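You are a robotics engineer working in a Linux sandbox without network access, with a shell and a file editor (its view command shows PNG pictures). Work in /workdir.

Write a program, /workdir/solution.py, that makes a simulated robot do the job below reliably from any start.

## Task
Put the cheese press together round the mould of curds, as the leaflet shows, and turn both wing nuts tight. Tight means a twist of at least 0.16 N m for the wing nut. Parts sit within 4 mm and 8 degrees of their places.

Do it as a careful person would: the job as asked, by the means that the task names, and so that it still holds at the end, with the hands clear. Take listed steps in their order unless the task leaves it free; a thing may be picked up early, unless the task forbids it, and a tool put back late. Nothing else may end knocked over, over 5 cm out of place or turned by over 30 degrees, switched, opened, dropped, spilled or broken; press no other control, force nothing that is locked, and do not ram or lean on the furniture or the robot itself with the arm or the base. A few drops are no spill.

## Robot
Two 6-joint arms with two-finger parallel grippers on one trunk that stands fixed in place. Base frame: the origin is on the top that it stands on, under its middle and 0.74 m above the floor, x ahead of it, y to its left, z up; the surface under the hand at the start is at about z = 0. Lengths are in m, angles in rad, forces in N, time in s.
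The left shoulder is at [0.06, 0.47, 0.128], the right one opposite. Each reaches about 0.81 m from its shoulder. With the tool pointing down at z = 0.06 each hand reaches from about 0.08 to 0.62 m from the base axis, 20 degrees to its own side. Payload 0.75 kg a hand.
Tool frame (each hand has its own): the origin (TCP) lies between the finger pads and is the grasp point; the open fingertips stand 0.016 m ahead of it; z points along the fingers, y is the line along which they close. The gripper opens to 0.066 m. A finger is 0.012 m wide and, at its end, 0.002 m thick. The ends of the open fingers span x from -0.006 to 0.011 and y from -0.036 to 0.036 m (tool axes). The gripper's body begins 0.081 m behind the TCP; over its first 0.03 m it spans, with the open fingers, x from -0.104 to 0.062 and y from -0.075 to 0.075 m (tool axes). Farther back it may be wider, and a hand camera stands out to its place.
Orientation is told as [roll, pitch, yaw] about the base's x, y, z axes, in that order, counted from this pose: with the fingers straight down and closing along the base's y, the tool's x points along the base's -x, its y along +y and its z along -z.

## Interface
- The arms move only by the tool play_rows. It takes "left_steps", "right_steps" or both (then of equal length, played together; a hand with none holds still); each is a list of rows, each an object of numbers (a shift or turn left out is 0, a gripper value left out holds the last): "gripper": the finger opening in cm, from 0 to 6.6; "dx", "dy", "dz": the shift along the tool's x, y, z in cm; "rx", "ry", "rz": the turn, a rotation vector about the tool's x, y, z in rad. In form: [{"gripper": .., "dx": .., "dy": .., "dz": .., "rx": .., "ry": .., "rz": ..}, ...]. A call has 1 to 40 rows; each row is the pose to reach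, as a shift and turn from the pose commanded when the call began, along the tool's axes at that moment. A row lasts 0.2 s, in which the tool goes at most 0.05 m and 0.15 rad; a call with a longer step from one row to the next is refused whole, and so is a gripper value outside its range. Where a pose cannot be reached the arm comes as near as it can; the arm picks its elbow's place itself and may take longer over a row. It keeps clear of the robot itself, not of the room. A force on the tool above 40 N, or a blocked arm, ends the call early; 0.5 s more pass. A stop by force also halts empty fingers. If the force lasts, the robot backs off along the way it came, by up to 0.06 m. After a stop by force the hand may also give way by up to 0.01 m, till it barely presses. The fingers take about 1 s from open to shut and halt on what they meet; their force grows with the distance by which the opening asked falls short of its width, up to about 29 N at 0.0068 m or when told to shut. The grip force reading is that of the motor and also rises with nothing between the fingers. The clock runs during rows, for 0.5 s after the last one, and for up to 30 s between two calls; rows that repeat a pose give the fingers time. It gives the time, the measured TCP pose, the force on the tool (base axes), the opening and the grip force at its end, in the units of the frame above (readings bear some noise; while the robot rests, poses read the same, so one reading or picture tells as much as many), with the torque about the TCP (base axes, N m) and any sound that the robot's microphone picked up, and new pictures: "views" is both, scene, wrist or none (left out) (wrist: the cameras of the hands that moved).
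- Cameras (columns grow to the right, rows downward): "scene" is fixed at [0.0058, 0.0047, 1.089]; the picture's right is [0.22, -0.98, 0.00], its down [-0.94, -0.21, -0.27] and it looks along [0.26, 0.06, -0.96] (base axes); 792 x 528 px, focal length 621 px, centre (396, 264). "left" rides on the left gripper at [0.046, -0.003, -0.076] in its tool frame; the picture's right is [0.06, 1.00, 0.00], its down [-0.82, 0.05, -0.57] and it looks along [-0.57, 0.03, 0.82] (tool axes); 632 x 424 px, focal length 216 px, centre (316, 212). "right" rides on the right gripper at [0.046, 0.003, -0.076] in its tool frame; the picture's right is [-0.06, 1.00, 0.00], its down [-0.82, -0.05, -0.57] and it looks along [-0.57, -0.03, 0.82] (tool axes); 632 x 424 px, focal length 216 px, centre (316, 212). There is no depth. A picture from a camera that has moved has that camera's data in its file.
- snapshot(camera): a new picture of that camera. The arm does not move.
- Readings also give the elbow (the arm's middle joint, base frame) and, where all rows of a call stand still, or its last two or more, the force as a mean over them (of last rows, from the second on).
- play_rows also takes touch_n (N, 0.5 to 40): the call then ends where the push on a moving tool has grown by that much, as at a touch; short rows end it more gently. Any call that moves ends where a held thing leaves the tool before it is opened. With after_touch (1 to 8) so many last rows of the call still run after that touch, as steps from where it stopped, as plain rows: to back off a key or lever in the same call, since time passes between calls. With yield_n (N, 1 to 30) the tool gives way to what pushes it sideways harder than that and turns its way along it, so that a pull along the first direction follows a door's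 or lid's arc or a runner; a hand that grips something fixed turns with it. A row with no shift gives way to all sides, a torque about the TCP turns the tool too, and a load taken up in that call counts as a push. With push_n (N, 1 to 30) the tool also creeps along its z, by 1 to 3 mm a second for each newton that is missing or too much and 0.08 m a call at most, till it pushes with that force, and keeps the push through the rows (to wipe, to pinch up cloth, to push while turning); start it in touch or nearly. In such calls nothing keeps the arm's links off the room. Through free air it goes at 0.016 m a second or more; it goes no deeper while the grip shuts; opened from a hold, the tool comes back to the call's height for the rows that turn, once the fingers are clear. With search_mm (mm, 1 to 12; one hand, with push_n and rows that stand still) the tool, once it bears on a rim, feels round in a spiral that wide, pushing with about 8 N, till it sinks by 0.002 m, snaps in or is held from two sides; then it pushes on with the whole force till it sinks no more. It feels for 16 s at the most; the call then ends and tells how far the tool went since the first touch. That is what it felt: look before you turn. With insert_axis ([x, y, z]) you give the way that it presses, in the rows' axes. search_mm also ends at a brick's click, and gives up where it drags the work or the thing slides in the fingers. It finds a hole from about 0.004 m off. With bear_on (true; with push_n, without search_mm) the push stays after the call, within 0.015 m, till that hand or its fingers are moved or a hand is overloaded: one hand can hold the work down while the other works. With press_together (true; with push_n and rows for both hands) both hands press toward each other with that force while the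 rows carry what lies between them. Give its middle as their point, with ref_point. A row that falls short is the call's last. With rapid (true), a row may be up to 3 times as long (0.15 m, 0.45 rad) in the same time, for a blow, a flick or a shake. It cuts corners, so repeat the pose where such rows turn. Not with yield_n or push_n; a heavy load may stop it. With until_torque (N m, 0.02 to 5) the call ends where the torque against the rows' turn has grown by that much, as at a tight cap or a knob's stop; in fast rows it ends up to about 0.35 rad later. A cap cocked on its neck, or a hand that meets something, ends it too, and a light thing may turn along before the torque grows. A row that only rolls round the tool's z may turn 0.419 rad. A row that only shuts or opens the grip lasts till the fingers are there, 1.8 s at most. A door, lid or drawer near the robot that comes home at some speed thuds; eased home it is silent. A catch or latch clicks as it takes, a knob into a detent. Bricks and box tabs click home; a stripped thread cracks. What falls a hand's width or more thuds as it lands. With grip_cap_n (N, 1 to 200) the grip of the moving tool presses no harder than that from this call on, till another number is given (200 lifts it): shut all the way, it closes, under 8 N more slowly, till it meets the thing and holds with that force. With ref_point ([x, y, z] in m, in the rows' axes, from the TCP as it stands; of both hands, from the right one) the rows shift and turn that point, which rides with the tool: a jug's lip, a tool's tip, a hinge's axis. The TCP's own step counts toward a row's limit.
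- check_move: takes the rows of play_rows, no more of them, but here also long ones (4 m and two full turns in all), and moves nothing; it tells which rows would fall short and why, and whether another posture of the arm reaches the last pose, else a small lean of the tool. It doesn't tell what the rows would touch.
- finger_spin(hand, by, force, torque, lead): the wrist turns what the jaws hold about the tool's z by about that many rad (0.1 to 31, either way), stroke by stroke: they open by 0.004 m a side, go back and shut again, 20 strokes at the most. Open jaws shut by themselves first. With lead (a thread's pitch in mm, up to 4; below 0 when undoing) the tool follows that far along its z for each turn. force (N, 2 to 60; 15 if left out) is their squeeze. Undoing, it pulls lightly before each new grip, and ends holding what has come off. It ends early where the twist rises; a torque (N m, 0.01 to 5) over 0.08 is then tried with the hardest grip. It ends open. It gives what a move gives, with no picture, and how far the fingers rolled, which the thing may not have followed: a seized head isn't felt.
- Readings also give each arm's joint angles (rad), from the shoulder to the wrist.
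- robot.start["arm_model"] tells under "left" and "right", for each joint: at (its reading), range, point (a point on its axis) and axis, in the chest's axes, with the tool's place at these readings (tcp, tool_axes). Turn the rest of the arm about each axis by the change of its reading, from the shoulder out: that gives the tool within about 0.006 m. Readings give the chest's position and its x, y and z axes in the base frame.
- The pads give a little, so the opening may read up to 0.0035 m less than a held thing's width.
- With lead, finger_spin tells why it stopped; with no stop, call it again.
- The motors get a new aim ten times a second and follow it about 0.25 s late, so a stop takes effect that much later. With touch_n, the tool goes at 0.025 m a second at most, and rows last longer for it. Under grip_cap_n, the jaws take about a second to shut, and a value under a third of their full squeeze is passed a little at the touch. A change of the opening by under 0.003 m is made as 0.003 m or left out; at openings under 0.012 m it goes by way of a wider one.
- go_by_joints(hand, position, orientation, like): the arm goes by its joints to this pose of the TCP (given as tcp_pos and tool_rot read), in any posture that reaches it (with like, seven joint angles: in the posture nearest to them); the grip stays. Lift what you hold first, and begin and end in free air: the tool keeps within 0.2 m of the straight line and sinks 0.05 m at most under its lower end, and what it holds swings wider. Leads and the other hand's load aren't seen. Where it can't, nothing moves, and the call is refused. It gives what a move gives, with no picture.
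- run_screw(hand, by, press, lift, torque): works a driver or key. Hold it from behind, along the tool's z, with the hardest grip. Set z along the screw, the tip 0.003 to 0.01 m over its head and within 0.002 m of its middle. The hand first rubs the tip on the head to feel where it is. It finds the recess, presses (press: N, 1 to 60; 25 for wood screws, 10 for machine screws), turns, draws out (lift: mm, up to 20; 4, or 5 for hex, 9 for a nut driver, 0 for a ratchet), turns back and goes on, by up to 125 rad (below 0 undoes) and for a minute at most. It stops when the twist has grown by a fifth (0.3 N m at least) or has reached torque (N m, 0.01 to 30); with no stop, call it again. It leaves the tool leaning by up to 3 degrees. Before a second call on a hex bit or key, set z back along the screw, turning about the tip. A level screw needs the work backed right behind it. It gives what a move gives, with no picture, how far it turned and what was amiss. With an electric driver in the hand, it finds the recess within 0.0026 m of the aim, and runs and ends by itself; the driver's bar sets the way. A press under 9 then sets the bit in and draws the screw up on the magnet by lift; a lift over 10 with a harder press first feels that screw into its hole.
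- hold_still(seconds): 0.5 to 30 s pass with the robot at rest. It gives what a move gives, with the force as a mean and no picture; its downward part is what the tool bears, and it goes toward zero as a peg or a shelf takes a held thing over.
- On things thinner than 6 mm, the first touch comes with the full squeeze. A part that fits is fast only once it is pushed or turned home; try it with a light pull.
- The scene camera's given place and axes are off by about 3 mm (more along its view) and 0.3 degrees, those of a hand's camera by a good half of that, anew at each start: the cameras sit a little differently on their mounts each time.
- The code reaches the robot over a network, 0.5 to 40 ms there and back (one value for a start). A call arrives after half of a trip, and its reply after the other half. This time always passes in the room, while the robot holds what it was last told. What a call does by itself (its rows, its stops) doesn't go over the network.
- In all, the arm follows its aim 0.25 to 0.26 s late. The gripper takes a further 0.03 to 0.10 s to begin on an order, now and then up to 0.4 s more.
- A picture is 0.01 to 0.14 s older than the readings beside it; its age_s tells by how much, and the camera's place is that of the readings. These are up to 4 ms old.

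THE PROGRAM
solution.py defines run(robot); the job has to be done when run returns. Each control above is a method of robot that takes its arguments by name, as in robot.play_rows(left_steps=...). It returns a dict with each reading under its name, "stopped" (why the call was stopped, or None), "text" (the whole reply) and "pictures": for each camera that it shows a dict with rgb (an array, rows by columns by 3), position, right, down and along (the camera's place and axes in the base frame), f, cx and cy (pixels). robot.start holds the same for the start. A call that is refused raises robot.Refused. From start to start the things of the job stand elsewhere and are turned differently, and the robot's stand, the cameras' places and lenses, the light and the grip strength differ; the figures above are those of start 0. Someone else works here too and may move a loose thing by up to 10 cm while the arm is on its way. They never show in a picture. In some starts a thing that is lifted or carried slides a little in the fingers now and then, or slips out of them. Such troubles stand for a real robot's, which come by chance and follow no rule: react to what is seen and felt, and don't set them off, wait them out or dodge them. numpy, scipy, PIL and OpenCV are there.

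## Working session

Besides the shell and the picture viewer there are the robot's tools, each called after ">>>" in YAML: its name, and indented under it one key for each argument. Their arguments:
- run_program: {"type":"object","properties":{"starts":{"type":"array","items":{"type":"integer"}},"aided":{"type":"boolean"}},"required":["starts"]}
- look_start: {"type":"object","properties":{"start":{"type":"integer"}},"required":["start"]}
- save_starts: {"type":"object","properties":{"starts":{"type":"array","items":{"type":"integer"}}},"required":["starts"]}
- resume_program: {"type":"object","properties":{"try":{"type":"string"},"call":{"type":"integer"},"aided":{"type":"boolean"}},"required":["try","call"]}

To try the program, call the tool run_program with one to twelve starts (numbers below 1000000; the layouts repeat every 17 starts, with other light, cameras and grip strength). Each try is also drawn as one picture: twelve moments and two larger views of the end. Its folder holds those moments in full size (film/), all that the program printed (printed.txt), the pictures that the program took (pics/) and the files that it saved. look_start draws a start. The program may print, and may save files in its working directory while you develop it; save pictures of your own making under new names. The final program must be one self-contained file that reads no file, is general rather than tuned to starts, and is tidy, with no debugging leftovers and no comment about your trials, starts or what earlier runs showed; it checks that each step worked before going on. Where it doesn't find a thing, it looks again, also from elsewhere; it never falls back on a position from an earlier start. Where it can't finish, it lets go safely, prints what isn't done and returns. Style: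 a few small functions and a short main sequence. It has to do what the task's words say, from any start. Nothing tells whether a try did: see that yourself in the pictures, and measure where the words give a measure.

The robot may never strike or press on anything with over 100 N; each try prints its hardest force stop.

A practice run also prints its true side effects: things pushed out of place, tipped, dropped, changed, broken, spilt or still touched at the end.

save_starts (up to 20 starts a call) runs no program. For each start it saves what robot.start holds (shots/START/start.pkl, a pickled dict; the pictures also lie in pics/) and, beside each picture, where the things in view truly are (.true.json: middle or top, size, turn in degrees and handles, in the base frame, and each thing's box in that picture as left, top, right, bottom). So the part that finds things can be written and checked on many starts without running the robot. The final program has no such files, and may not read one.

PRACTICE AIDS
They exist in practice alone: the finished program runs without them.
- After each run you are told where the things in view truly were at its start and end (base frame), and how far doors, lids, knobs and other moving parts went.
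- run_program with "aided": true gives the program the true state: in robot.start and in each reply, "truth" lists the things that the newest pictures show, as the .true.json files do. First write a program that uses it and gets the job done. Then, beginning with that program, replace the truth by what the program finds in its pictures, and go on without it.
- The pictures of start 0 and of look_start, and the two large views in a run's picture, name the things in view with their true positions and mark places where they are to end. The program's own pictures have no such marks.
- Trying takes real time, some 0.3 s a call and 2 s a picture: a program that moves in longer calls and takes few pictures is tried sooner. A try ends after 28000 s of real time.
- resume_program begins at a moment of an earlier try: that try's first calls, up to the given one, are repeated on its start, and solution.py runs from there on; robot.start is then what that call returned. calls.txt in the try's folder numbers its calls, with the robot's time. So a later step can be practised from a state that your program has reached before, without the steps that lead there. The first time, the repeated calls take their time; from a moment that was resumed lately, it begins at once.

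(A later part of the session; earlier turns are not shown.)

```bash
cd /workdir && cat src/h_handle.py
```

```text
# ---------------------------------------------------------------- planning how to carry a part

TILTS = (0, 12, 22, 32, 42, 52, 65, 78, -15, -30, -45, -55, -70)
HOVER = 0.035
HUB = 15.4 * MM
Carry = namedtuple("Carry", "cost arm grip start end")


class Grip:
    """A way to hold a part, given in degrees and mm: the hand's tilt, the jaws' direction and place on the part,
    how low the fingertips go, how much of the fingers bears on it, its width there and the opening beforehand."""

    def __init__(self, tilt, direction, x, y, low, depth, width, opening, bank=0, rest=np.eye(4)):
        height = low + depth / 2 * np.cos(tilt * DEG) + 4.9 * abs(np.sin(tilt * DEG))
        R = turn(X * bank * DEG) @ turn(-Y * tilt * DEG) @ DOWN
        on_part = inv(rest) @ upright([0, 0, 0], direction * DEG) @ pose(np.array([x, y, height]) * MM, R)
        self.T = on_part @ pose(np.array([-PAD_X, 0, depth / 2 - 16]) * MM)
        self.cost, self.width, self.opening = abs(x) / 80, width * MM, opening * MM
        self.beyond = 3 * MM if low < 1 else 0  # fingertips that have to reach the table feel for it


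def tilted(*ways, tilts=TILTS):
    return [Grip(tilt, *numbers) for tilt in tilts for numbers in ways]


# The grips with which each part is fitted.  A nut is held by its hub, on the wrist's axis, so that it can be turned.
GRIPS = {
    "tray": tilted(*((0, 0, side * 61.2, 3.5, 9, 3, 24, -side * 4.5) for side in (1, -1))),
    "dish": tilted(*((0, 0, side * 54.3, 12.5, 9.5, 3.5, 24) for side in (1, -1))),
    "mould": tilted(*((0, 0, side * 50.2, 56, 14, 3, 24) for side in (1, -1))),
    "follower": tilted((0, 0, 0, 14, 15, 26, 48)),
    "block": tilted((0, 0, 0, 15, 18, 48, 66)),
    "bar": tilted(*((0, x, 0, 5, 15, 36, 48) for x in (0, -25, 25, -55, 55))),
    "gauge": tilted((0, 0, 0, 52, 16, 8, 30), (90, 0, 0, 52, 16, 24, 44)),
    "spring": tilted((0, 0, 0, 14, 16, 19, 36)),
    "collar": tilted((0, 0, 0, 1, 7, 25, 42)),
    "nut": [Grip(0, 0, -PAD_X, 0, 3.5, 7.3, HUB / MM, 36)],
}
# More grips, for standing up or shifting a part that lies on its side.
TABLE_GRIPS = {
    "spring": tilted((0, 0, 0, 14, 16, 19, 36), tilts=(90, 110, -90, -110)),
    "nut": tilted(*((side * 90, side * -2.8, 0, 0.5, 10, 39.5, 56, 0, LYING) for side in (1, -1)), tilts=(0, 15, -15, 35, 45, -35, -45))
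    + tilted(*((90 - side * 90, 0, side * 5.6, 2, 9, 10.8, 44, 0, LYING) for side in (1, -1)), tilts=(0, 15, -15)),
}


def turns(kind, fitted=False):
    """The turns about its own axis that make no difference to a loose or a fitted part."""
    step = 15 if kind in ROUND or (kind == "nut" and fitted) else 180
    return [upright([0, 0, 0], angle * DEG) for angle in range(0, 360, step)]


def best_hold(arm, obstacles, hands, opening, rise):
    """The cost of the best of some hand poses from which the hand can also rise that far, and that pose."""
    slants = [0.6 * (np.pi - lean(hand)) ** 2 + 0.25 * (hand[2, 0] > 0.1) for hand in hands]
    strains = [max(arm.strain(hand), arm.strain(moved(hand, Z * rise))) + slant for hand, slant in zip(hands, slants)]
    best = (np.inf, None)
    for n in np.argsort(strains):
        if strains[n] >= best[0]:
            break
        bodies = [arm.body(moved(hands[n], Z * rise * share), opening, False) for share in (0, 0.5, 1)]
        bulk = [body[:len(HAND_SKIN)] for body in bodies]
        room = min(*map(obstacles.distance, bulk), bulk[0][:, 2].min())
        cost = strains[n] + 0.01 / max(room, 1e-6)
        if room > 0.005 and cost < best[0] and bodies[0][:, 2].min() > 0 and min(map(obstacles.distance, bodies)) > 0.0015:
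            best = (cost, hands[n])
    return best


def holds(room, part, T, rise=HOVER, fitted=False, among=None):
    """For each arm and grip that can hold a part at pose T, the cost and the hand's pose."""
    nest = [p for p in room.parts if fitted and (part.kind, p.kind) in (("dish", "tray"), ("follower", "mould"))]
    obstacles, found = Obstacles(room.fixed + room.things(part, *nest), table=False), {}
    grips = GRIPS[part.kind] + ([] if fitted else TABLE_GRIPS.get(part.kind, []))
    for arm, grip in itertools.product(room.arms, grips) if among is None else among:
        cost, hand = best_hold(arm, obstacles, [T @ twist @ grip.T for twist in turns(part.kind, fitted)], grip.opening, rise)
        if hand is not None:
            found[arm, grip] = cost + grip.cost + room.failed.count((arm, grip)), hand
    return found


def carries(starts, ends):
    """The ways to carry a part between two places, given its holds at both; the best first."""
    found = [Carry(starts[key][0] + 1.5 * ends[key][0], *key, starts[key][1], ends[key][1]) for key in starts if key in ends]
    return sorted(found, key=lambda carry: carry.cost)


def free_places(room, part):
    """Poses in which a part may rest on bare table, well clear of everything."""
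    obstacles, rests = Obstacles(room.fixed + room.things(part), table=False), RESTS.get(part.kind, [np.eye(4)])
    patch = np.vstack([ring(20 + share * part.size / MM, 0) for share in (0, 0.25, 0.5)]) * MM
    for n in range(0 if part.kind == "gauge" else 3000):
        x, y, yaw = room.random.uniform([0.05, -0.45, -np.pi], [0.5, 0.45, np.pi])
        T = upright([x, y, 0], yaw) @ rests[n % len(rests)]
        table = sample(room.scene.likeness("table"), room.scene.project(patch + [x, y, 0])[0][None])
        if (table > 0.05).mean() > 0.93 and obstacles.distance(apply(T, part.skin)) > 0.035:
            yield T


def stopovers(room, part, ends):
    """The holds for putting a part down on the table where it can be taken anew and go on to these ends."""
    places = ((T, carries(holds(room, part, T, among=ends), ends)) for T in itertools.islice(free_places(room, part), 400))
    found = {}
    for T, onward in itertools.islice(((T, onward) for T, onward in places if onward), 60 if part.kind == "nut" else 12):
        for key, (cost, hand) in holds(room, part, T).items():
            if key not in found or cost + onward[0].cost < found[key][0]:
                found[key] = cost + onward[0].cost, hand
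    return found


def has_way(room, part, carry, rise):
    """Whether the arm can get to a part and carry it on."""
    arm, above = carry.arm, moved(carry.start, Z * HOVER)
    if not room.route(arm, arm.hand, above, carry.grip.opening):
        return False
    arm.held, arm.grasp, before = part, inv(carry.start) @ part.T, part.T
    way = room.route(arm, above, moved(carry.end, Z * rise), carry.grip.width)
    arm.held, part.T = None, before
    return bool(way)


def plan_carry(room, part, starts, ends, rise):
    """The best next carry of a part, and whether it goes all the way; otherwise it ends on the table."""
    for stops in range(3):
        for carry in carries(starts, ends)[:8]:
            if has_way(room, part, carry, HOVER if stops else rise):
                return carry, not stops
        ends = stopovers(room, part, ends)
    raise Setback("no way is found to bring the %s to its place" % part.kind)


# ---------------------------------------------------------------- picking up and putting down

IN_HAND = np.array([2 * MM] * 3 + [3 * DEG] * 3)


def in_hand(room, arm):
    """Checks by the hand's own camera how the part lies in the fingers; a clear change is taken over."""
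    part, view = arm.held, arm.look()
    others = room.things(part)
    fit = locate(view, part.shape, part.T, IN_HAND, 14, others)
    note("in hand", arm, view, part, fit)
    seen = part.adopted(fit.T)
    if fit.weakest > 0.5 and norm(change(part.T, seen) / IN_HAND) > 1:
        arm.grasp = inv(arm.hand) @ seen


def check_grip(arm, width, name):
    say("gap", arm.gap, width, level=2)
    if not max(width - 0.005, SHUT) < arm.gap < width + 0.004:
        raise Setback("the %s is not in the fingers as it should be" % name)


def take(room, arm, part, hand, grip, rise=HOVER):
    """Lowers the open fingers round a part to that hand pose, shuts them and lifts it."""
    arm.settle(moved(hand, Z * 0.018), 1.2 * MM)
    left = arm.sink(moved(hand, -Z * grip.beyond), 3 * MM) - grip.beyond
    if left > 4.5 * MM:
        raise Setback("the fingers do not get round the %s" % part.kind)
    if grip.beyond:
        arm.relax()
    arm.settle(moved(hand, Z * max(left, -grip.beyond)), 0.7 * MM, tries=5)
    say("at grasp", mm(change(arm.hand, hand)), level=2)
    arm.grasp = inv(arm.hand) @ part.T
    arm.grasp[1, 3] = (inv(hand) @ part.T)[1, 3]
    arm.set_gap(0.0)
    check_grip(arm, grip.width, part.kind)
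    arm.held = part
    arm.go(moved(arm.hand, Z * rise), 0.01)
    check_grip(arm, grip.width, part.kind)
    in_hand(room, arm)


def pick(room, part, carry):
    """Takes a part off the table."""
    arm, on_part = carry.arm, inv(part.T) @ carry.start
    room.travel(arm, moved(carry.start, Z * HOVER), carry.grip.opening)
    for _ in range(2):
        if not pin_down(room, arm.look(), part):
            raise Setback("the %s is not where it was" % part.kind)
        arm.go(moved(part.T @ on_part, Z * 0.02))
    part.origin = part.T
    take(room, arm, part, part.T @ on_part, carry.grip)


def let_go(arm):
    """Opens the fingers and takes them up and away."""
    arm.relax()
    arm.held = None
    arm.set_gap(min(OPEN, arm.gap + 0.014))
    arm.go(moved(arm.hand, Z * HOVER), 0.01)


def set_down(room, arm, T):
    """Puts the held part down on the table at pose T."""
    part, hand = arm.held, T @ inv(arm.grasp)
    room.travel(arm, moved(hand, Z * HOVER))
    arm.go(moved(hand, Z * 0.012))
    arm.sink(moved(hand, -Z * 0.003), 2 * MM)
    part.T, part.checked = T, False
    let_go(arm)


def put_aside(room, arm):
    """Puts the held part back where it came from, or else on any free place."""
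    part = arm.held
    room.park(arm.other)
    obstacles = Obstacles(room.fixed + room.things(part), table=False)
    for T in itertools.chain([part.origin], itertools.islice(free_places(room, part), 100)):
        hands = [T @ twist @ inv(arm.grasp) for twist in turns(part.kind)]
        hand = best_hold(arm, obstacles, hands, arm.gap + 0.014, HOVER)[1]
        if hand is not None and room.route(arm, arm.hand, moved(hand, Z * HOVER), arm.gap):
            return set_down(room, arm, hand @ arm.grasp)
    raise Setback("there is nowhere to put the %s down" % part.kind)


# ---------------------------------------------------------------- measuring on the press

SHAKE = np.repeat([3 * MM, 0.6 * DEG], 3)
ROUGH = np.array([4 * MM, 4 * MM, 3 * MM, 0.8 * DEG, 0.8 * DEG, 2 * DEG])
SEATED = np.array([1.2 * MM, 1.2 * MM, 0.5 * MM, 0.3 * DEG, 0.3 * DEG, 0.3 * DEG])
CARRIED = np.array([2.5 * MM, 2.5 * MM, 2 * MM, 1.2 * DEG, 1.2 * DEG, 1.5 * DEG])


def telling(room, camera, part):
    """What a camera would learn about where a part is relative to the base, as an information matrix."""
    own, base = (Outline(camera, p.shape, p.T, room.things(p)).linearise(camera, p.T)[1] for p in (part, room.base))
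    shift, eye = own[:, :3], np.vstack([own[:, 6:], base[:, 6:]])
    coupled = shift.T @ own[:, 6:]
    information = shift.T @ shift - coupled @ inv(eye.T @ eye + np.diag((2 * SHAKE) ** -2)) @ coupled.T
    ray = unit(part.T[:3, 3] - camera.T[:3, 3])
    across = np.eye(3) - np.outer(ray, ray)
    return across @ information @ across / 9 * (len(base) > 110)


def lookout(room, arm, part, known):
    """Moves an arm to where its camera adds most to what is known about a part's place, unless it is there."""
    def doubt(T):
        return np.trace(inv(known + telling(room, Camera(arm.lens, T @ arm.mount, arm.hiders(T)), part))[:2, :2])

    point, near = apply(part.T, part.skin.mean(0)) - 0.02 * Z, 0.11 + 0.4 * part.size
    poses = itertools.islice(viewpoints(room, arm, point, (0.1, 1.0), (near, near + 0.18)), 30)
    options, present = sorted(((doubt(T), T) for T in poses), key=lambda option: option[0]), doubt(arm.hand)
    say("   lookout", len(options), "now %.1f" % (present ** .5 * 1e3), np.array([d for d, _ in options[:4]]) ** .5 * 1e3, level=2)
    room.travel_to_any(arm, [T for doubt, T in options[:8] if doubt < 0.8 * present])


def press_view(room, arm, part, slack):
    """A look at the press near a part, with the camera's pose made to agree with it; None if it does not show.

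    Where the press shows farther from its known place than the slack allows, that place is corrected.
    """
    frame = [p for p in room.fitted() if p.kind in FRAME]
    view, others, pivot = arm.look(), room.things(*frame), pose(apply(inv(room.base.T), part.T[:3, 3]))
    shape, expected, fits = joined(frame, pivot), room.base.T @ pivot, []
    for reach in (0, 20, 45):
        fits.append(locate(view, shape, locate(view, shape, expected, ROUGH, reach, others).T, ROUGH, 0, others))
        if fits[-1].support > 0.82:
            break
    fit = max(fits, key=lambda fit: fit.support)
    say("   press in view", arm.side, slack, mm(change(expected, fit.T)), "%.2f/%.2f/%d" % (fit.support, fit.weakest, fit.count), len(fits), level=2)
    if fit.support < 0.68 or fit.count < 110:
        return None
    if has_moved(expected, fit.T, slack):
        room.move_base(levelled(fit.T, pivot[2, 3]) @ inv(pivot))
    view.T = room.base.T @ pivot @ inv(fit.T) @ view.T
    return view


def press_views(room, part):
    """Views of a part on or over the press: from the hand that holds it, and from two sides by the free arms."""
    room.things()
    free = sorted((arm for arm in room.arms if not arm.held), key=lambda arm: norm((arm.hand - part.T)[:3, 3]))
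    own = [press_view(room, arm, part, 0) for arm in room.arms if arm.held]
    views = [(view, inv(room.base.T) @ view.T) for view in own if view]
    wanted, known = len(views) + 2, np.diag(CARRIED[:3] ** -2)
    for arm in (free * 4)[:4]:
        lookout(room, arm, part, known)
        known = known + telling(room, Camera(arm.lens, arm.hand @ arm.mount, arm.hiders(arm.hand)), part)
        if view := press_view(room, arm, part, 2):
            views.append((view, inv(room.base.T) @ view.T))
        if len(views) == wanted:
            for view, on_base in views:
                view.T = room.base.T @ on_base
            return [view for view, _ in views]
    raise Setback("the base does not show where it should be")


def measure(room, part, least):
    """Finds how a part lies on or over the base, and the stack under it; tells whether that much of it showed."""
    views = press_views(room, part)
    parts = [*room.fitted(), part]
    fits = [Fit(p.shape, p.T, CARRIED if p is part else SEATED * (1e-3 if p is room.base else 1)) for p in parts]
    for p, fit in zip(parts[1:], fits[1:]):
        search(views, fit, room.things(p))
    refine(views, fits, room.things(*parts), shake=SHAKE)
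    note_all(room, views, parts, fits)
    for p, fit in zip(parts[:-1], fits):
        if p.kind in STACK and fit.weakest > 0.55 and fit.count > 150:
            p.seat = levelled(inv(room.base.T) @ p.adopted(fit.T), p.seat[2, 3])
    room.move_base(room.base.T)
    if fits[-1].support < least:
        return False
    part.T = part.adopted(fits[-1].T)
    for arm in room.arms:
        if arm.held is part:
            arm.grasp = inv(arm.hand) @ part.T
    return True


# ---------------------------------------------------------------- fitting a part

PECKS = [np.zeros(3), *ring(1.8, 0)[::4] * MM]


def lower(arm, entry, seated):
    """Lowers the held part through the hand poses at its guide's entry and at its seat; tells whether it got there.

    Wherever it comes to bear too soon, it is lifted a little and tried beside that spot.
    """
    depth, above = entry[2, 3] - seated[2, 3], 0.004
    for shift in PECKS:
        arm.settle(moved(entry, shift + Z * above), 0.7 * MM)
        left = arm.sink(moved(entry, shift - Z * 0.006), 1.5 * MM) + depth - 0.006
        if left < depth - 0.005:
            left = arm.sink(moved(seated, shift - Z * MM), 3 * MM) - MM
        say("   peck", shift[:2] * 1e3, "left %.1f" % (left * 1e3))
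        if left < min(5 * MM, depth / 2):
            return True
        above = left - depth + 0.004
    return False


def holds_fast(arm):
    """Whether what the hand grips withstands a light pull upwards."""
    arm.relax()
    start, edges = arm.hand, arm.edges
    for _ in range(3):
        arm.steer(moved(start, Z * 0.005))
        say("   pull", (arm.hand - start)[:3, 3] * 1e3, arm.force)
    arm.edges = edges
    return arm.hand[2, 3] - start[2, 3] < 0.003


def start_thread(arm, entry, seated):
    """Sets the held nut on its rod and turns it, here and there, till the thread holds it; tells whether it does."""
    for shift in PECKS:
        arm.settle(moved(entry, shift + Z * 0.004), 0.5 * MM)
        left = arm.sink(moved(seated, shift - Z * 0.005), 1 * MM)
        say("   peck", shift[:2] * 1e3, "left %.1f" % (left * 1e3), arm.force)
        start = arm.aim[5]
        arm.roll(min(start, 0.3))
        arm.roll(arm.aim[5] + 2.4)
        say("   rolled", arm.force, arm.torque)
        if holds_fast(arm):
            return True
        arm.roll(start)
    return False


def lined_up(room, arm, planned, place, height):
    """The hand pose near the planned one that holds the part over a place on the base, at that height."""
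    T = inv(room.base.T) @ planned @ arm.grasp
    yaw = bearing(T[:, 0]) - (wrap(bearing(T[:, 0]), np.pi) if arm.held.kind in ("bar", "gauge") else 0)
    return room.base.T @ upright([*place[:2, 3], height], yaw) @ inv(arm.grasp)


def insert(room, arm, planned, step):
    """Brings the held part to its seat."""
    part, guide = arm.held, next(part for part in room.fitted() if part.kind == step.guide)

    def at(height, place=None):
        return lined_up(room, arm, planned, guide.seat @ step.seat if place is None else place, height)

    room.begun = part, step
    room.travel(arm, at(step.entry + HOVER))
    for _ in range(4):
        in_hand(room, arm)
        arm.go(at(step.entry + 0.012))
        arm.settle(at(step.entry + 0.009), 1.5 * MM)
        if measure(room, part, 0.4):
            report(room, arm)
            if part.kind == "nut":
                room.park(arm.other)
            if (start_thread if part.kind == "nut" else lower)(arm, at(step.entry), at(step.seat[2, 3], step.seat)):
                return
        room.things()
        arm.go(moved(arm.hand, Z * (step.entry + 0.025 - part.T[2, 3])), 0.01)
    raise Setback("the %s does not go in" % part.kind)


def on_seat(room, part, step):
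    """The pose on the base at a step's seat, turned as the part is."""
    return upright(step.seat[:3, 3], bearing((inv(room.base.T) @ part.T)[:, 0]))


def count_as_fitted(room, part, seat):
    part.seat, room.begun = seat, None
    room.move_base(room.base.T)


def put_in(room, carry, step):
    """Seats the held part and lets go of it."""
    insert(room, carry.arm, carry.end, step)
    check_grip(carry.arm, carry.grip.width, step.kind)
    room.things()
    let_go(carry.arm)


def rise_at(step):
    return step.entry - step.seat[2, 3] + HOVER


def seat_again(room, part, step):
    """Takes a part that sits badly on the press and seats it again."""
    starts, ends = (holds(room, part, T, rise_at(step), True) for T in (part.T, room.base.T @ step.seat))
    for carry in carries(starts, ends)[:6]:
        room.park(carry.arm.other)
        if room.route(carry.arm, carry.arm.hand, moved(carry.start, Z * HOVER), OPEN):
            room.travel(carry.arm, moved(carry.start, Z * HOVER), carry.grip.opening)
            take(room, carry.arm, part, carry.start, carry.grip, rise_at(step))
            return put_in(room, carry._replace(end=carry.start), step)
    raise Setback("the %s cannot be taken again" % part.kind)


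def check_seat(room, part, step):
    """Looks at a part that was let go over its seat, and sees to it that it sits well."""
    room.parts += [] if part in room.parts else [part]
    for within in (2.5 * MM, 3.2 * MM, 4 * MM):
        part.T = room.base.T @ on_seat(room, part, step)
        if not (measure(room, part, 0.55) or measure(room, part, 0.5)):
            room.parts.remove(part)
            raise Setback("the %s does not show where it was put" % part.kind)
        report(room, None, part)
        T = inv(room.base.T) @ part.T
        off = change(step.seat, T)
        if part.kind == "nut" or (norm(off[:2]) < within and abs(off[2]) < 3.5 * MM and lean(T) < 5 * DEG):
            return count_as_fitted(room, part, levelled(T, step.seat[2, 3]) if part.kind in STACK else on_seat(room, part, step))
        seat_again(room, part, step)
    raise Setback("the %s does not sit in its place" % part.kind)
```

```bash
cd /workdir && cat src/i_nuts.py src/j_drag.py src/k_main.py dev/common.py dev/e12.py; cat build.sh mk.sh lg.sh ed.py t2.py
```

```text
# ---------------------------------------------------------------- turning the wing nuts

ON_ROD = np.array([0.7 * MM, 0.7 * MM, 1.5 * MM, 0.3 * DEG, 0.3 * DEG, 6 * DEG])
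PITCH, LOWEST = 1.25 * MM, 190.3 * MM
WIDE, ROLL_END = 0.056, 1.6
TIGHT = 0.27  # N m over the wrist's friction: the 0.16 N m asked for, and a margin for the reading's scatter


def over_nut(arm, nut):
    """The hand pose that takes a nut by its hub from above, with the wrist wound back."""
    hands = [nut.T @ twist @ GRIPS["nut"][0].T for twist in turns("nut")]
    return min(hands, key=lambda T: abs(arm.solve(T)[5] - (ROLL_END - np.pi + 0.4)))


def see_nut(room, arm, nut):
    """Finds the press, and how a nut is turned on it, by a look from the hand over that nut."""
    view = press_view(room, arm, nut, 0)
    if not view:
        raise Setback("the press does not show where it should be")
    others = room.things(nut)
    fits = [locate(view, nut.shape, moved(nut.T, spin=Z * yaw * DEG), ON_ROD, 0, others) for yaw in range(-90, 90, 10)]
    fit = max(fits, key=lambda fit: fit.support)
    note("nut", arm, view, nut, fit, level=2)
    if fit.support < 0.45:
        raise Setback("a wing nut does not show where it should be")
    nut.seat = moved(nut.seat, spin=Z * change(nut.T, fit.T)[5])
    room.move_base(room.base.T)


def stroke(room, arm, nut):
    """Turns a nut on by about half a turn, or till it is tight; tells whether it is."""
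    arm.roll(arm.solve(over_nut(arm, nut))[5])
    arm.settle(over_nut(arm, nut), 0.7 * MM)
    arm.set_gap(0.0)
    check_grip(arm, HUB, "wing nut")
    start, twist, seen = arm.q[5], 0, []
    while arm.aim[5] < ROLL_END and twist < TIGHT:
        arm.roll(arm.aim[5] + (0.26 if twist < 0.07 else 0.08))
        arm.twists.append(abs(arm.torque[2]))
        twist = arm.twists[-1] - np.median(arm.twists)
        seen.append("%.2f" % arm.twists[-1])
    turned = arm.q[5] - start
    nut.seat = moved(nut.seat, -Z * min(PITCH * turned / (2 * np.pi), nut.seat[2, 3] - LOWEST), -Z * turned)
    room.move_base(room.base.T)
    say("   z %.1f gap %.1f" % (nut.T[2, 3] * 1e3, arm.gap * 1e3), *seen, arm.force.round())
    arm.relax()
    arm.set_gap(WIDE)
    return twist >= TIGHT


def turn_nut(room, nut, strokes):
    """Turns a nut on by that many strokes at most; tells whether it is tight."""
    look_round(room)
    arm = min(room.arms, key=lambda arm: norm((arm.shoulder - nut.T[:3, 3])[:2]))
    room.travel(arm, moved(over_nut(arm, nut), Z * 0.027), WIDE)
    see_nut(room, arm, nut)
    arm.settle(moved(over_nut(arm, nut), Z * 0.02), 1.5 * MM)
    arm.sink(over_nut(arm, nut), 3 * MM)
    for _ in range(strokes):
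        see_nut(room, arm, nut)
        say("      true", np.round(true_rel(room, nut), 0) if true_rel(room, nut) is not None else None, "base", mm(change(room.home, room.base.T))[[0, 1, 5]].round(1))
        if tight := stroke(room, arm, nut):
            break
    arm.go(moved(arm.hand, Z * 0.027), 0.01)
    return tight


def tighten(room):
    """Turns both nuts down by turns, so that the bar stays level, and then tries each once more."""
    nuts = [part for part in room.fitted() if part.kind == "nut"]
    for strokes in (7, 12, 3):
        tight = [turn_nut(room, nut, strokes) for nut in nuts]
        checkpoint(room, "round")
    if not all(tight):
        raise Setback("the wing nuts do not come tight")



# ---------------------------------------------------------------- sliding the press

RODS = np.array([[ROD_X, 0, 0], [-ROD_X, 0, 0]])
EASY_REACH, NEAR_ENOUGH = 0.475, 0.028
TRAIL_LENGTH = 0.225
BACK = pose([0, 0, -0.035])


def out_of_reach(room, T):
    """By how much, with the base at pose T, a rod is too far away for a hand to stand upright over it."""
    return max(min(norm((rod - arm.shoulder)[:2]) for arm in room.arms) for rod in apply(T, RODS)) - EASY_REACH


def out_of_place(room, T):
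    """How far, with the base at pose T, a rod is from where it stood at first."""
    return norm(apply(T, RODS) - apply(room.home, RODS), axis=1).max()


def dragged(T, rod, shift):
    """The base's pose once one of its rods has been moved by a small shift."""
    out = unit(T[:3, :3] @ rod)
    spun = moved(T, spin=np.cross(out, shift) / TRAIL_LENGTH)
    return moved(spun, apply(T, rod) + shift - apply(spun, rod))


def drags(room, excess):
    """Straight moves of a rod that lessen an excess and touch nothing: cost, rod, the base's poses; the best first."""
    press = room.fitted()
    obstacles = Obstacles(room.fixed + room.things(*press), table=False)
    points = np.vstack([apply(part.seat, part.skin[::2]) for part in press])
    needed, found = min(0.015, obstacles.distance(apply(room.base.T, points)) - 2 * MM), []
    for rod, angle in itertools.product(RODS, np.arange(0, 360, 8) * DEG):
        poses, best = [room.base.T], excess(room, room.base.T) - 0.01
        while len(poses) < 22 and best > 0:
            poses = poses + [dragged(poses[-1], rod, 0.01 * turn(Z * angle)[:, 0])]
            clearance, left = obstacles.distance(apply(poses[-1], points)), excess(room, poses[-1])
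            if clearance < needed:
                break
            if left < best:
                best = left
                found.append((max(left, 0) + 0.001 * len(poses) - 0.5 * clearance, rod, poses))
    return sorted(found, key=lambda drag: drag[0])


def rod_hold(room, rod, poses):
    """The arm and the hand pose that best hold a rod low down all along a drag; None if there is none."""
    press, options = room.fitted(), []
    start = apply(poses[0], rod) + 0.058 * Z
    around = Obstacles(room.fixed + room.things(*press))
    own = Obstacles([(part.shape, part.seat) for part in press])
    for arm, heading, tilt in itertools.product(room.arms, np.arange(-120, 121, 15) * DEG, np.array([52, 60, 70]) * DEG):
        hand = arm.posed([*arm.stance(pose(start))[:3], heading, 0, tilt]) @ pose([-PAD_X * MM, 0, -0.007])
        stages = [(moved(hand, apply(T, rod) - apply(poses[0], rod)), T) for T in poses[::4] + poses[-1:]]
        stages += [(H @ BACK, T) for H, T in (stages[0], stages[-1])]
        strain = max(arm.strain(H) for H, _ in stages)
        if strain < np.inf:
            bodies = [(arm.body(H, 0.03), T) for H, T in stages]
            clearance = min(min(around.distance(body), own.distance(apply(inv(T), body))) for body, T in bodies)
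            if clearance > 0.006:
                options.append((strain + 0.02 / clearance, arm, hand))
    return min(options, key=lambda option: option[0])[1:] if options else None


def plan_drag(room, excess):
    """The best drag for which an arm can hold the rod: arm, hand pose, rod, the base's poses."""
    for _, rod, poses in drags(room, excess)[:150]:
        if hold := rod_hold(room, rod, poses):
            return *hold, rod, poses
    raise Setback("there is no room to slide the press")


def slide_press(room, excess):
    """Slides the press by one of its rods till an excess, out_of_reach or out_of_place, is small."""
    for _ in range(5):
        look_round(room)
        if excess(room, room.base.T) < NEAR_ENOUGH:
            return
        arm, hand, rod, poses = plan_drag(room, excess)
        say("## drag", arm.side, "%.3f > %.3f" % (excess(room, poses[0]), excess(room, poses[-1])), len(poses), np.degrees(arm.stance(hand)[3:]))
        room.travel(arm, hand @ BACK, 0.03)
        arm.go(hand, 0.01)
        arm.settle(hand, 1.5 * MM)
        arm.set_gap(0.0)
        check_grip(arm, 7.5 * MM, "rod")
        arm.go(moved(hand, apply(poses[-1], rod) - apply(poses[0], rod)), 0.005)
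        say("   dragged", (arm.hand - hand)[:3, 3] * 1e3, arm.force)
        arm.relax()
        room.move_base(poses[min(round(norm((arm.hand - hand)[:2, 3]) / 0.01), len(poses) - 1)])
        arm.set_gap(0.03)
        arm.go(arm.hand @ BACK, 0.01)
    raise Setback("the press does not slide as it should")

# ---------------------------------------------------------------- the job

Step = namedtuple("Step", "kind guide seat entry")
# The leaflet's order: each part, what guides it, where it sits on the base (x, z) and the height from which it is guided (mm).
STEPS = [[Step(kind, guide, pose([x * MM, 0, z * MM]), entry * MM) for x in xs] for kind, guide, xs, z, entry in (
    ("tray", "base", [0], 30, 38), ("dish", "base", [0], 33, 43), ("mould", "dish", [0], 38, 55),
    ("follower", "mould", [0], 86, 108), ("block", "follower", [0], 98, 116), ("bar", "base", [0], 132, 199.2),
    ("gauge", "bar", [0], 132, 152), ("spring", "base", [88, -88], 152, 199.2),
    ("collar", "base", [88, -88], 182, 199.2), ("nut", "base", [88, -88], 198, 199.2))]


def is_done(room, step):
    return any(part.kind == step.kind and norm(part.seat[:2, 3] - step.seat[:2, 3]) < 0.03 for part in room.fitted())


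def choose(room, parts, steps):
    """Pairs the loose parts with the open steps; returns the easiest pair and the part's holds at both places."""
    seats = [room.base.T @ step.seat for step in steps]
    starts = {part: holds(room, part, part.T) for part in parts}
    ends = [holds(room, parts[0], seat, rise_at(step), True) for seat, step in zip(seats, steps)]

    def cost(pair):
        part, n = pair
        return min([carry.cost for carry in carries(starts[part], ends[n])] + [30 + norm((part.T - seats[n])[:2, 3])])

    pairings = [list(zip(parts, order)) for order in itertools.permutations(range(len(steps)), len(parts))]
    part, n = min(min(pairings, key=lambda pairs: sum(map(cost, pairs))), key=cost)
    return part, steps[n], starts[part], ends[n]


def fetch(room, parts, steps):
    """Carries one of the parts to its seat; one that no grip takes all the way is put down elsewhere first."""
    for arm in room.arms:
        room.park(arm)
    part, step, starts, ends = choose(room, parts, steps)
    carry, all_the_way = plan_carry(room, part, starts, ends, rise_at(step))
    note_plan(part, carry, all_the_way)
    rest = carry.end @ inv(carry.start) @ part.T
    room.begun = None
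    room.failed.append((carry.arm, carry.grip))
    pick(room, part, carry)
    if not all_the_way:
        set_down(room, carry.arm, rest)
    else:
        put_in(room, carry, step)
        if part.kind == "nut":
            count_as_fitted(room, part, on_seat(room, part, step))
        else:
            check_seat(room, part, step)
    room.failed.pop()


def fit_parts(room, steps):
    """Fits the parts of one kind.  One that was lost on its way and is not on the table may be on its seat."""
    kind = steps[0].kind
    for _ in range(4 * len(steps)):
        if not (steps := [step for step in steps if not is_done(room, step)]):
            return
        look_round(room)
        parts = find(room, kind)
        if room.begun and missing(room, kind):
            check_seat(room, *room.begun)
        elif parts:
            fetch(room, parts, steps)
        else:
            raise Setback("no %s can be found" % kind)
        checkpoint(room, kind)
    raise Setback("the %s does not get to its place" % kind)


def get_ready(room):
    """Lifts both hands out of the way and finds where their cameras sit."""
    for arm in room.arms:
        arm.nudge(Z * 0.05)
        arm.reset(arm.posed(PARKED))
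        arm.find_mount([arm.lens, arm.picture()])


def make_safe(room):
    """Draws the hands back from whatever they were doing, and puts down a part that is still held."""
    readings = room.robot.hold_still(seconds=1)
    for arm in sorted(room.arms, key=lambda arm: arm.held is not None):
        part = arm.held
        arm.take(readings)
        if part and arm.gap > SHUT:
            over_press = norm((part.T - room.base.T)[:2, 3]) < 0.11
            arm.nudge(Z * max(ROD_TOP + 0.03 - part.T[2, 3] if over_press else 0, 0.02))
            arm.reset(arm.hand)
            put_aside(room, arm)
            room.begun = None
        elif norm(arm.hand[:3, 3] - arm.posed(PARKED)[:3, 3]) > 0.03:
            room.parts, arm.held = [p for p in room.parts if p is not part], None
            arm.set_gap(min(OPEN, arm.gap + 0.014))
            arm.nudge(Z * 0.015 - 0.03 * arm.hand[:3, 2])
            arm.reset(arm.hand)


def persist(room, action, *arguments):
    """Tries an action till it works, six times at most."""
    for attempt in range(6):
        try:
            if attempt:
                make_safe(room)
            return action(room, *arguments)
        except (Setback, room.robot.Refused) as setback:
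            print("Setback:", setback)
            note_setback(room)
    raise Setback("it went wrong again and again")

import pickle, time
np.set_printoptions(precision=2,suppress=True,linewidth=200)
NAMES={'cheese press base':'base','drip tray':'tray','draining dish':'dish','curd mould':'mould','wooden follower':'follower','pusher block':'block','pressure bar':'bar','pressure gauge':'gauge','press spring':'spring','brass collar':'collar','wing nut':'nut'}
def truths(r): return [(NAMES[t['name']],t) for t in r.get('truth',[]) if t['name'] in NAMES]
def truth_pose(t): return upright([*t['centre'][:2],t['foot_top_z'][0]],t['yaw']*DEG)
def mm(d): return np.r_[d[:3]*1e3,d[3:]/DEG]
LOG=[]; VERB=0; LAST={"limit":5}
def say(*a,level=1):
    if level<=VERB: print(*a)
    LAST.setdefault('all',[]).append('.'*(level>1)+' '.join(map(str,a)))
def keep(view): return dict(image=cv2.imencode('.png',view.image.astype(np.uint8))[1],camera=view.T,f=view.f,centre=view.centre,table=view.table,front=[([(q.corners,q.colour,q.flat) for q in sh],T) for sh,T in view.front])
def note(tag,arm,view,part,fit,level=2):
    say('[%d] %s %s: moved'%(len(LOG),tag,part.kind),mm(change(part.T,fit.T)),'sup %.2f/%.2f n %d'%(fit.support,fit.weakest,fit.count),level=level if fit.weakest>.5 else 1)
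    LOG.append(dict(tag=tag,views=[keep(view)],fits=[(part.kind,part.T.copy(),fit.T)],others=[(p.kind,p.T.copy()) for p in LAST['room'].parts if p is not part]))
def note_all(room,views,parts,fits):
    say('[%d] %d views'%(len(LOG),len(views)),' '.join('%s %.2f/%.2f/%d'%(p.kind[:3],f.support,f.weakest,f.count) for p,f in zip(parts,fits)),'moved',mm(change(parts[-1].T,fits[-1].T)),level=2 if fits[-1].weakest>.5 else 1)
    LOG.append(dict(tag='measure',truth=sum((truths(r) for r in room.robot.shots[::-1][:2]),[]),views=[keep(v) for v in views],fits=[(p.kind,p.T.copy(),f.T) for p,f in zip(parts,fits)],others=[(p.kind,p.T.copy()) for p in room.parts if p not in parts]))
def dump():
    pickle.dump(LOG,open('log.pkl','wb')); open('all.txt','w').write('\n'.join(LAST.get('all',[])))
class Counter:
    def __init__(s,robot): s.r=robot; s.n=0; s.start=robot.start; s.Refused=robot.Refused; s.last=None; s.shots=[]
    def __getattr__(s,k):
        if k.startswith('__'): raise AttributeError(k)
        f=getattr(s.r,k)
        def call(**kw):
            s.n+=1; s.last=f(**kw)
            if k=='snapshot': s.shots=s.shots[-1:]+[s.last]
            return s.last
        return call
def checkpoint(room,tag):
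    rb=room.robot; room.robot=None
    for a in room.arms: a.robot=None
    pickle.dump(dict(lens={a.side:dict(a.lens,rgb=np.zeros((424,632,1),np.uint8)) for a in room.arms},arms=[{k:v for k,v in vars(a).items() if k not in('held','other','lens')} for a in room.arms],scene_error=room.scene_error,home=room.home,held=[room.parts.index(a.held) if a.held else None for a in room.arms],parts=[(p.kind,p.T,p.seat) for p in room.parts],fixed=[([k for k in('CAMERA_POST','ARM_FOOT','HOLDER','LEAFLET') if globals()[k] is sh][0],T) for sh,T in room.fixed]),open('state_%d.pkl'%rb.n,'wb'))
    room.robot=rb
    for a in room.arms: a.robot=rb
    say('== %s call %d cpu %.0f'%(tag,rb.n,time.process_time()))
def restore(robot,data):
    LENS=data.get('lens') or {k:dict(f=216.,cx=316,cy=212,rgb=np.zeros((424,632,1),np.uint8)) for k in('left','right')}
    room=Room.__new__(Room); room.robot=robot; room.random=np.random.default_rng(0)
    room.parts=[Part(k,T) for k,T,s in data['parts']]
    for p,(k,T,s) in zip(room.parts,data['parts']): p.seat=s
    room.base=room.parts[0]; room.fixed=[(globals()[sh],T) for sh,T in data['fixed']]; room.failed=[]; room.begun=None; room.scene=None; room.home=data.get('home',room.base.T); room.scene_error=data['scene_error']; room.arms=[]
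    for d,h in zip(data['arms'],data['held']):
        a=Arm.__new__(Arm); a.edges=np.zeros((2,6)); a.twists=[]; vars(a).update(d); a.robot=robot; a.held=None if h is None else room.parts[h]; room.arms.append(a); a.lens=LENS[a.side]
    room.arms[1].other,room.arms[0].other=room.arms
    LAST['room']=room; return room
def aided_room(robot):
    room=LAST['room']=Room(robot)
    for a in room.arms:
        a.reset(a.posed(PARKED)); a.find_mount([robot.start['pictures'][a.side],a.picture()])
    sc=robot.snapshot(camera='scene')
    for n,t in truths(sc):
        T=truth_pose(t)
        if n=='nut': T=T@pose([0,0,.008],turn(X*np.pi/2))@pose([0,0,-.011])
        room.parts.append(Part(n,T))
        if n=='gauge': room.fixed.append((HOLDER,T))
    room.base=room.parts[0]; room.base.seat=np.eye(4); add_leaflet(room,sc)
    return room
def true_rel(room,part):
    tr=sum((truths(r) for r in room.robot.shots[::-1][:2]),[])
    B=[t for n,t in tr if n=='base']; C=[t for n,t in tr if n==part.kind]
    if not B or not C: return None
    t=min(C,key=lambda t:norm(np.array(t['centre'])-part.T[:3,3])); B=truth_pose(B[0]); B[2,3]=0
    if abs(wrap(bearing(B[:,0])-bearing(room.base.T[:,0])))>1.5: B=B@upright([0,0,0],np.pi)
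    return np.r_[apply(inv(B),t['centre'])[:2]*1e3,np.array(t['foot_top_z'])*1e3,wrap(t['yaw']*DEG-bearing(B[:,0]),np.pi)/DEG]
def report(room,arm,part=None,fresh=False):
    part=part or arm.held; room.things()
    if fresh: arm.other.picture()
    if not room.robot.shots or 'truth' not in room.robot.shots[-1]: return
    R=inv(room.base.T)@part.T; say('   believed',np.r_[R[:3,3]*1e3,R[:2,2]/DEG,wrap(bearing(R[:,0]),np.pi)/DEG].round(1),'true',np.round(true_rel(room,part),1) if true_rel(room,part) is not None else None)
def add_leaflet(room,r):
    for t in r['truth']:
        if t['name']=='leaflet': room.fixed.append((LEAFLET,upright([*t['centre'][:2],0],t['yaw']*DEG+np.pi/2)@pose([-.096,0,0])))
def truth_near(room,kind,T):
    C=[t for r in room.robot.shots[::-1][:1] for n,t in truths(r) if n==kind]
    if not C: return 'unseen'
    c=apply(T,[0,0,.011*(kind=='nut')]); t=min(C,key=lambda t:norm(np.array(t['centre'][:2])-c[:2])); return '%.0f'%(norm(np.array(t['centre'][:2])-c[:2])*1e3)
def note_seen(room,view,part,score):
    near=view.f<400; d=truth_near(room,part.kind,part.T)
    say('[%d] %s %s'%(len(LOG),'near' if near else 'scene',part.kind),(part.T[:2,3]*1e3).round(),'lean %.0f score %.2f off %s'%(lean(part.T)/DEG,score,d),level=1 if score<.4+.1*near or d=='unseen' or int(d)>15 else 2)
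    if near: LOG.append(dict(tag='seen',views=[keep(view)],fits=[(part.kind,part.T.copy(),part.T.copy())],others=[(p.kind,p.T.copy()) for p in room.parts if p is not part]))
def note_plan(part,c,direct):
    say('##',part.kind,c.arm.side,'cost %.1f'%c.cost,'pick',np.degrees(c.arm.stance(c.start)[3:]).round(),'put',np.degrees(c.arm.stance(c.end)[3:]).round(),'' if direct else 'RELAY')
def note_setback(room):
    import sys; LAST.setdefault('all',[]).append('SETBACK call %d log %d: %s'%(room.robot.n,len(LOG),sys.exc_info()[1]))
    checkpoint(room,'setback'); LAST['setbacks']=LAST.get('setbacks',0)+1
    if LAST['setbacks']>LAST.get('limit',3): raise SystemError('too many setbacks')
def run(robot):
    robot=Counter(robot)
    try:
        if 'STATE' in globals(): robot.n=CALL0; room=restore(robot,STATE)
        else: room=LAST['room']=Room(robot); get_ready(room); persist(room,survey); say('scene error',mm(change(np.eye(4),room.scene_error))); persist(room,take_stock); checkpoint(room,'surveyed')
        for steps in STEPS[:-1]: persist(room,fit_parts,steps)
        if not any(p.kind=='nut' for p in room.fitted()): persist(room,slide_press,out_of_reach); checkpoint(room,'drawn')
        persist(room,fit_parts,STEPS[-1]); persist(room,tighten); checkpoint(room,'tight'); persist(room,slide_press,out_of_place)
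    except (SystemError,Setback) as e: print('GAVE UP',e)
    finally: dump()
#!/bin/bash
# usage: build.sh [dev files...]
cat src/*.py > lib.py
cat lib.py "$@" > solution.py
#!/bin/bash
# usage: mk.sh run_dir call devfile...   (embeds the saved state for resume_program)
python - "$1" "$2" > dev/_state.py <<'P'
import sys,base64,zlib
print("import base64,zlib\nSTATE=pickle.loads(zlib.decompress(base64.b64decode(%r)))\nCALL0=%s"%(base64.b64encode(zlib.compress(open('runs/%s/state_%s.pkl'%tuple(sys.argv[1:]),'rb').read())),sys.argv[2]))
P
shift 2; ./build.sh dev/common.py dev/_state.py "$@"
#!/bin/bash
# lg.sh run_dir [from-pattern] [to-pattern]: the main lines of a run's log
sed -n "/${2:-.}/,/${3:-ZZZZ}/p" runs/$1/all.txt | grep -v '^\.' | cut -c1-170
def sub(f,a,b,n=1):
    s=open('src/'+f).read(); assert s.count(a)>=1,(f,a); 
    assert n is None or s.count(a)==n,(f,a,s.count(a))
    open('src/'+f,'w').write(s.replace(a,b))
def span(f,start,end,new):
    s=open('src/'+f).read(); i=s.index(start); j=s.index(end,i) if end else len(s)
    open('src/'+f,'w').write(s[:i]+new+s[j:])
from solution import *
import solution
from lay import things
import sys
from multiprocessing import Pool
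class Fake:
    def __init__(s,start): s.start=start
def room_of(s):
    room=Room(Fake(pickle.load(open(f'shots/{s}/start.pkl','rb')))); tr=things(s)+things(s+17)
    for t in tr:
        if t['name'] in NAMES and not any(p.kind==NAMES[t['name']] and norm(p.T[:2,3]-t['centre'][:2])<.03 for p in room.parts):
            T=truth_pose(t); n=NAMES[t['name']]
            if n=='nut': T=T@RESTS['nut'][0]
            room.parts.append(Part(n,T))
            if n=='gauge': room.fixed.append((HOLDER,T))
    add_leaflet(room,dict(truth=[t for t in tr if t['name']=='leaflet'][:1]))
    room.base=[p for p in room.parts if p.kind=='base'][0]; room.base.seat=np.eye(4); room.home=room.base.T
    for a in room.arms: a.q=a.solve(a.posed(PARKED))
    return room
class Bare:
    def likeness(s,c): return np.ones((10,10),np.float32)
    def project(s,p): return np.zeros((len(p),2)),0
def job(s):
    room=room_of(s); out=[]; t0=time.time(); room.scene=Bare()
    solution.find=lambda room,kind: room.loose(kind); solution.look_round=lambda r:0; solution.checkpoint=lambda *a:0
    solution.note_plan=lambda part,c,d: out.append('%s:%s%.0f>%.0f/%.0f%s'%(part.kind[:3],c.arm.side[0],c.arm.stance(c.start)[5]/DEG,c.arm.stance(c.end)[5]/DEG,c.cost,'' if d else 'RELAY'))
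    def pick(room,part,c): c.arm.h=part
    def insert(room,c,step): c.arm.h.seat=step.seat; room.move_base(room.base.T)
    def set_down(room,arm,T): arm.h.T=T
    solution.pick,solution.put_in,solution.set_down,solution.check_seat=pick,insert,set_down,lambda *a:0
    def slide(ex):
      for _ in range(5):
        if ex(room,room.base.T)<NEAR_ENOUGH: return
        arm,hand,rod,poses=plan_drag(room,ex)
        r=room.route(arm,arm.posed(PARKED),hand@BACK,.03); room.move_base(poses[-1]); r2=room.route(arm,moved(hand,apply(poses[-1],rod)-apply(poses[0],rod))@BACK,arm.posed(PARKED),OPEN)
        out.append('DRAG %s %.3f>%.3f %dcm%s'%(arm.side[0],ex(room,poses[0]),ex(room,poses[-1]),len(poses)-1,'' if r and r2 else ' NOROUTE'))
    try:
        for steps in STEPS[:-1]:
            if ALL: fit_parts(room,steps)
            else:
                for st,p in zip(steps,room.loose(steps[0].kind)): p.seat=st.seat
                room.move_base(room.base.T)
        slide(out_of_reach); fit_parts(room,STEPS[-1]); slide(out_of_place)
    except Setback as e: out.append('FAIL %r'%e)
    return '%d %s | %.0fs'%(s,' '.join(out),time.time()-t0)
ALL='all' in sys.argv
if __name__=='__main__':
    for r in Pool(2).imap(job,[int(a) for a in sys.argv[1:] if a!='all'] or range(17)): print(r,flush=True)
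```

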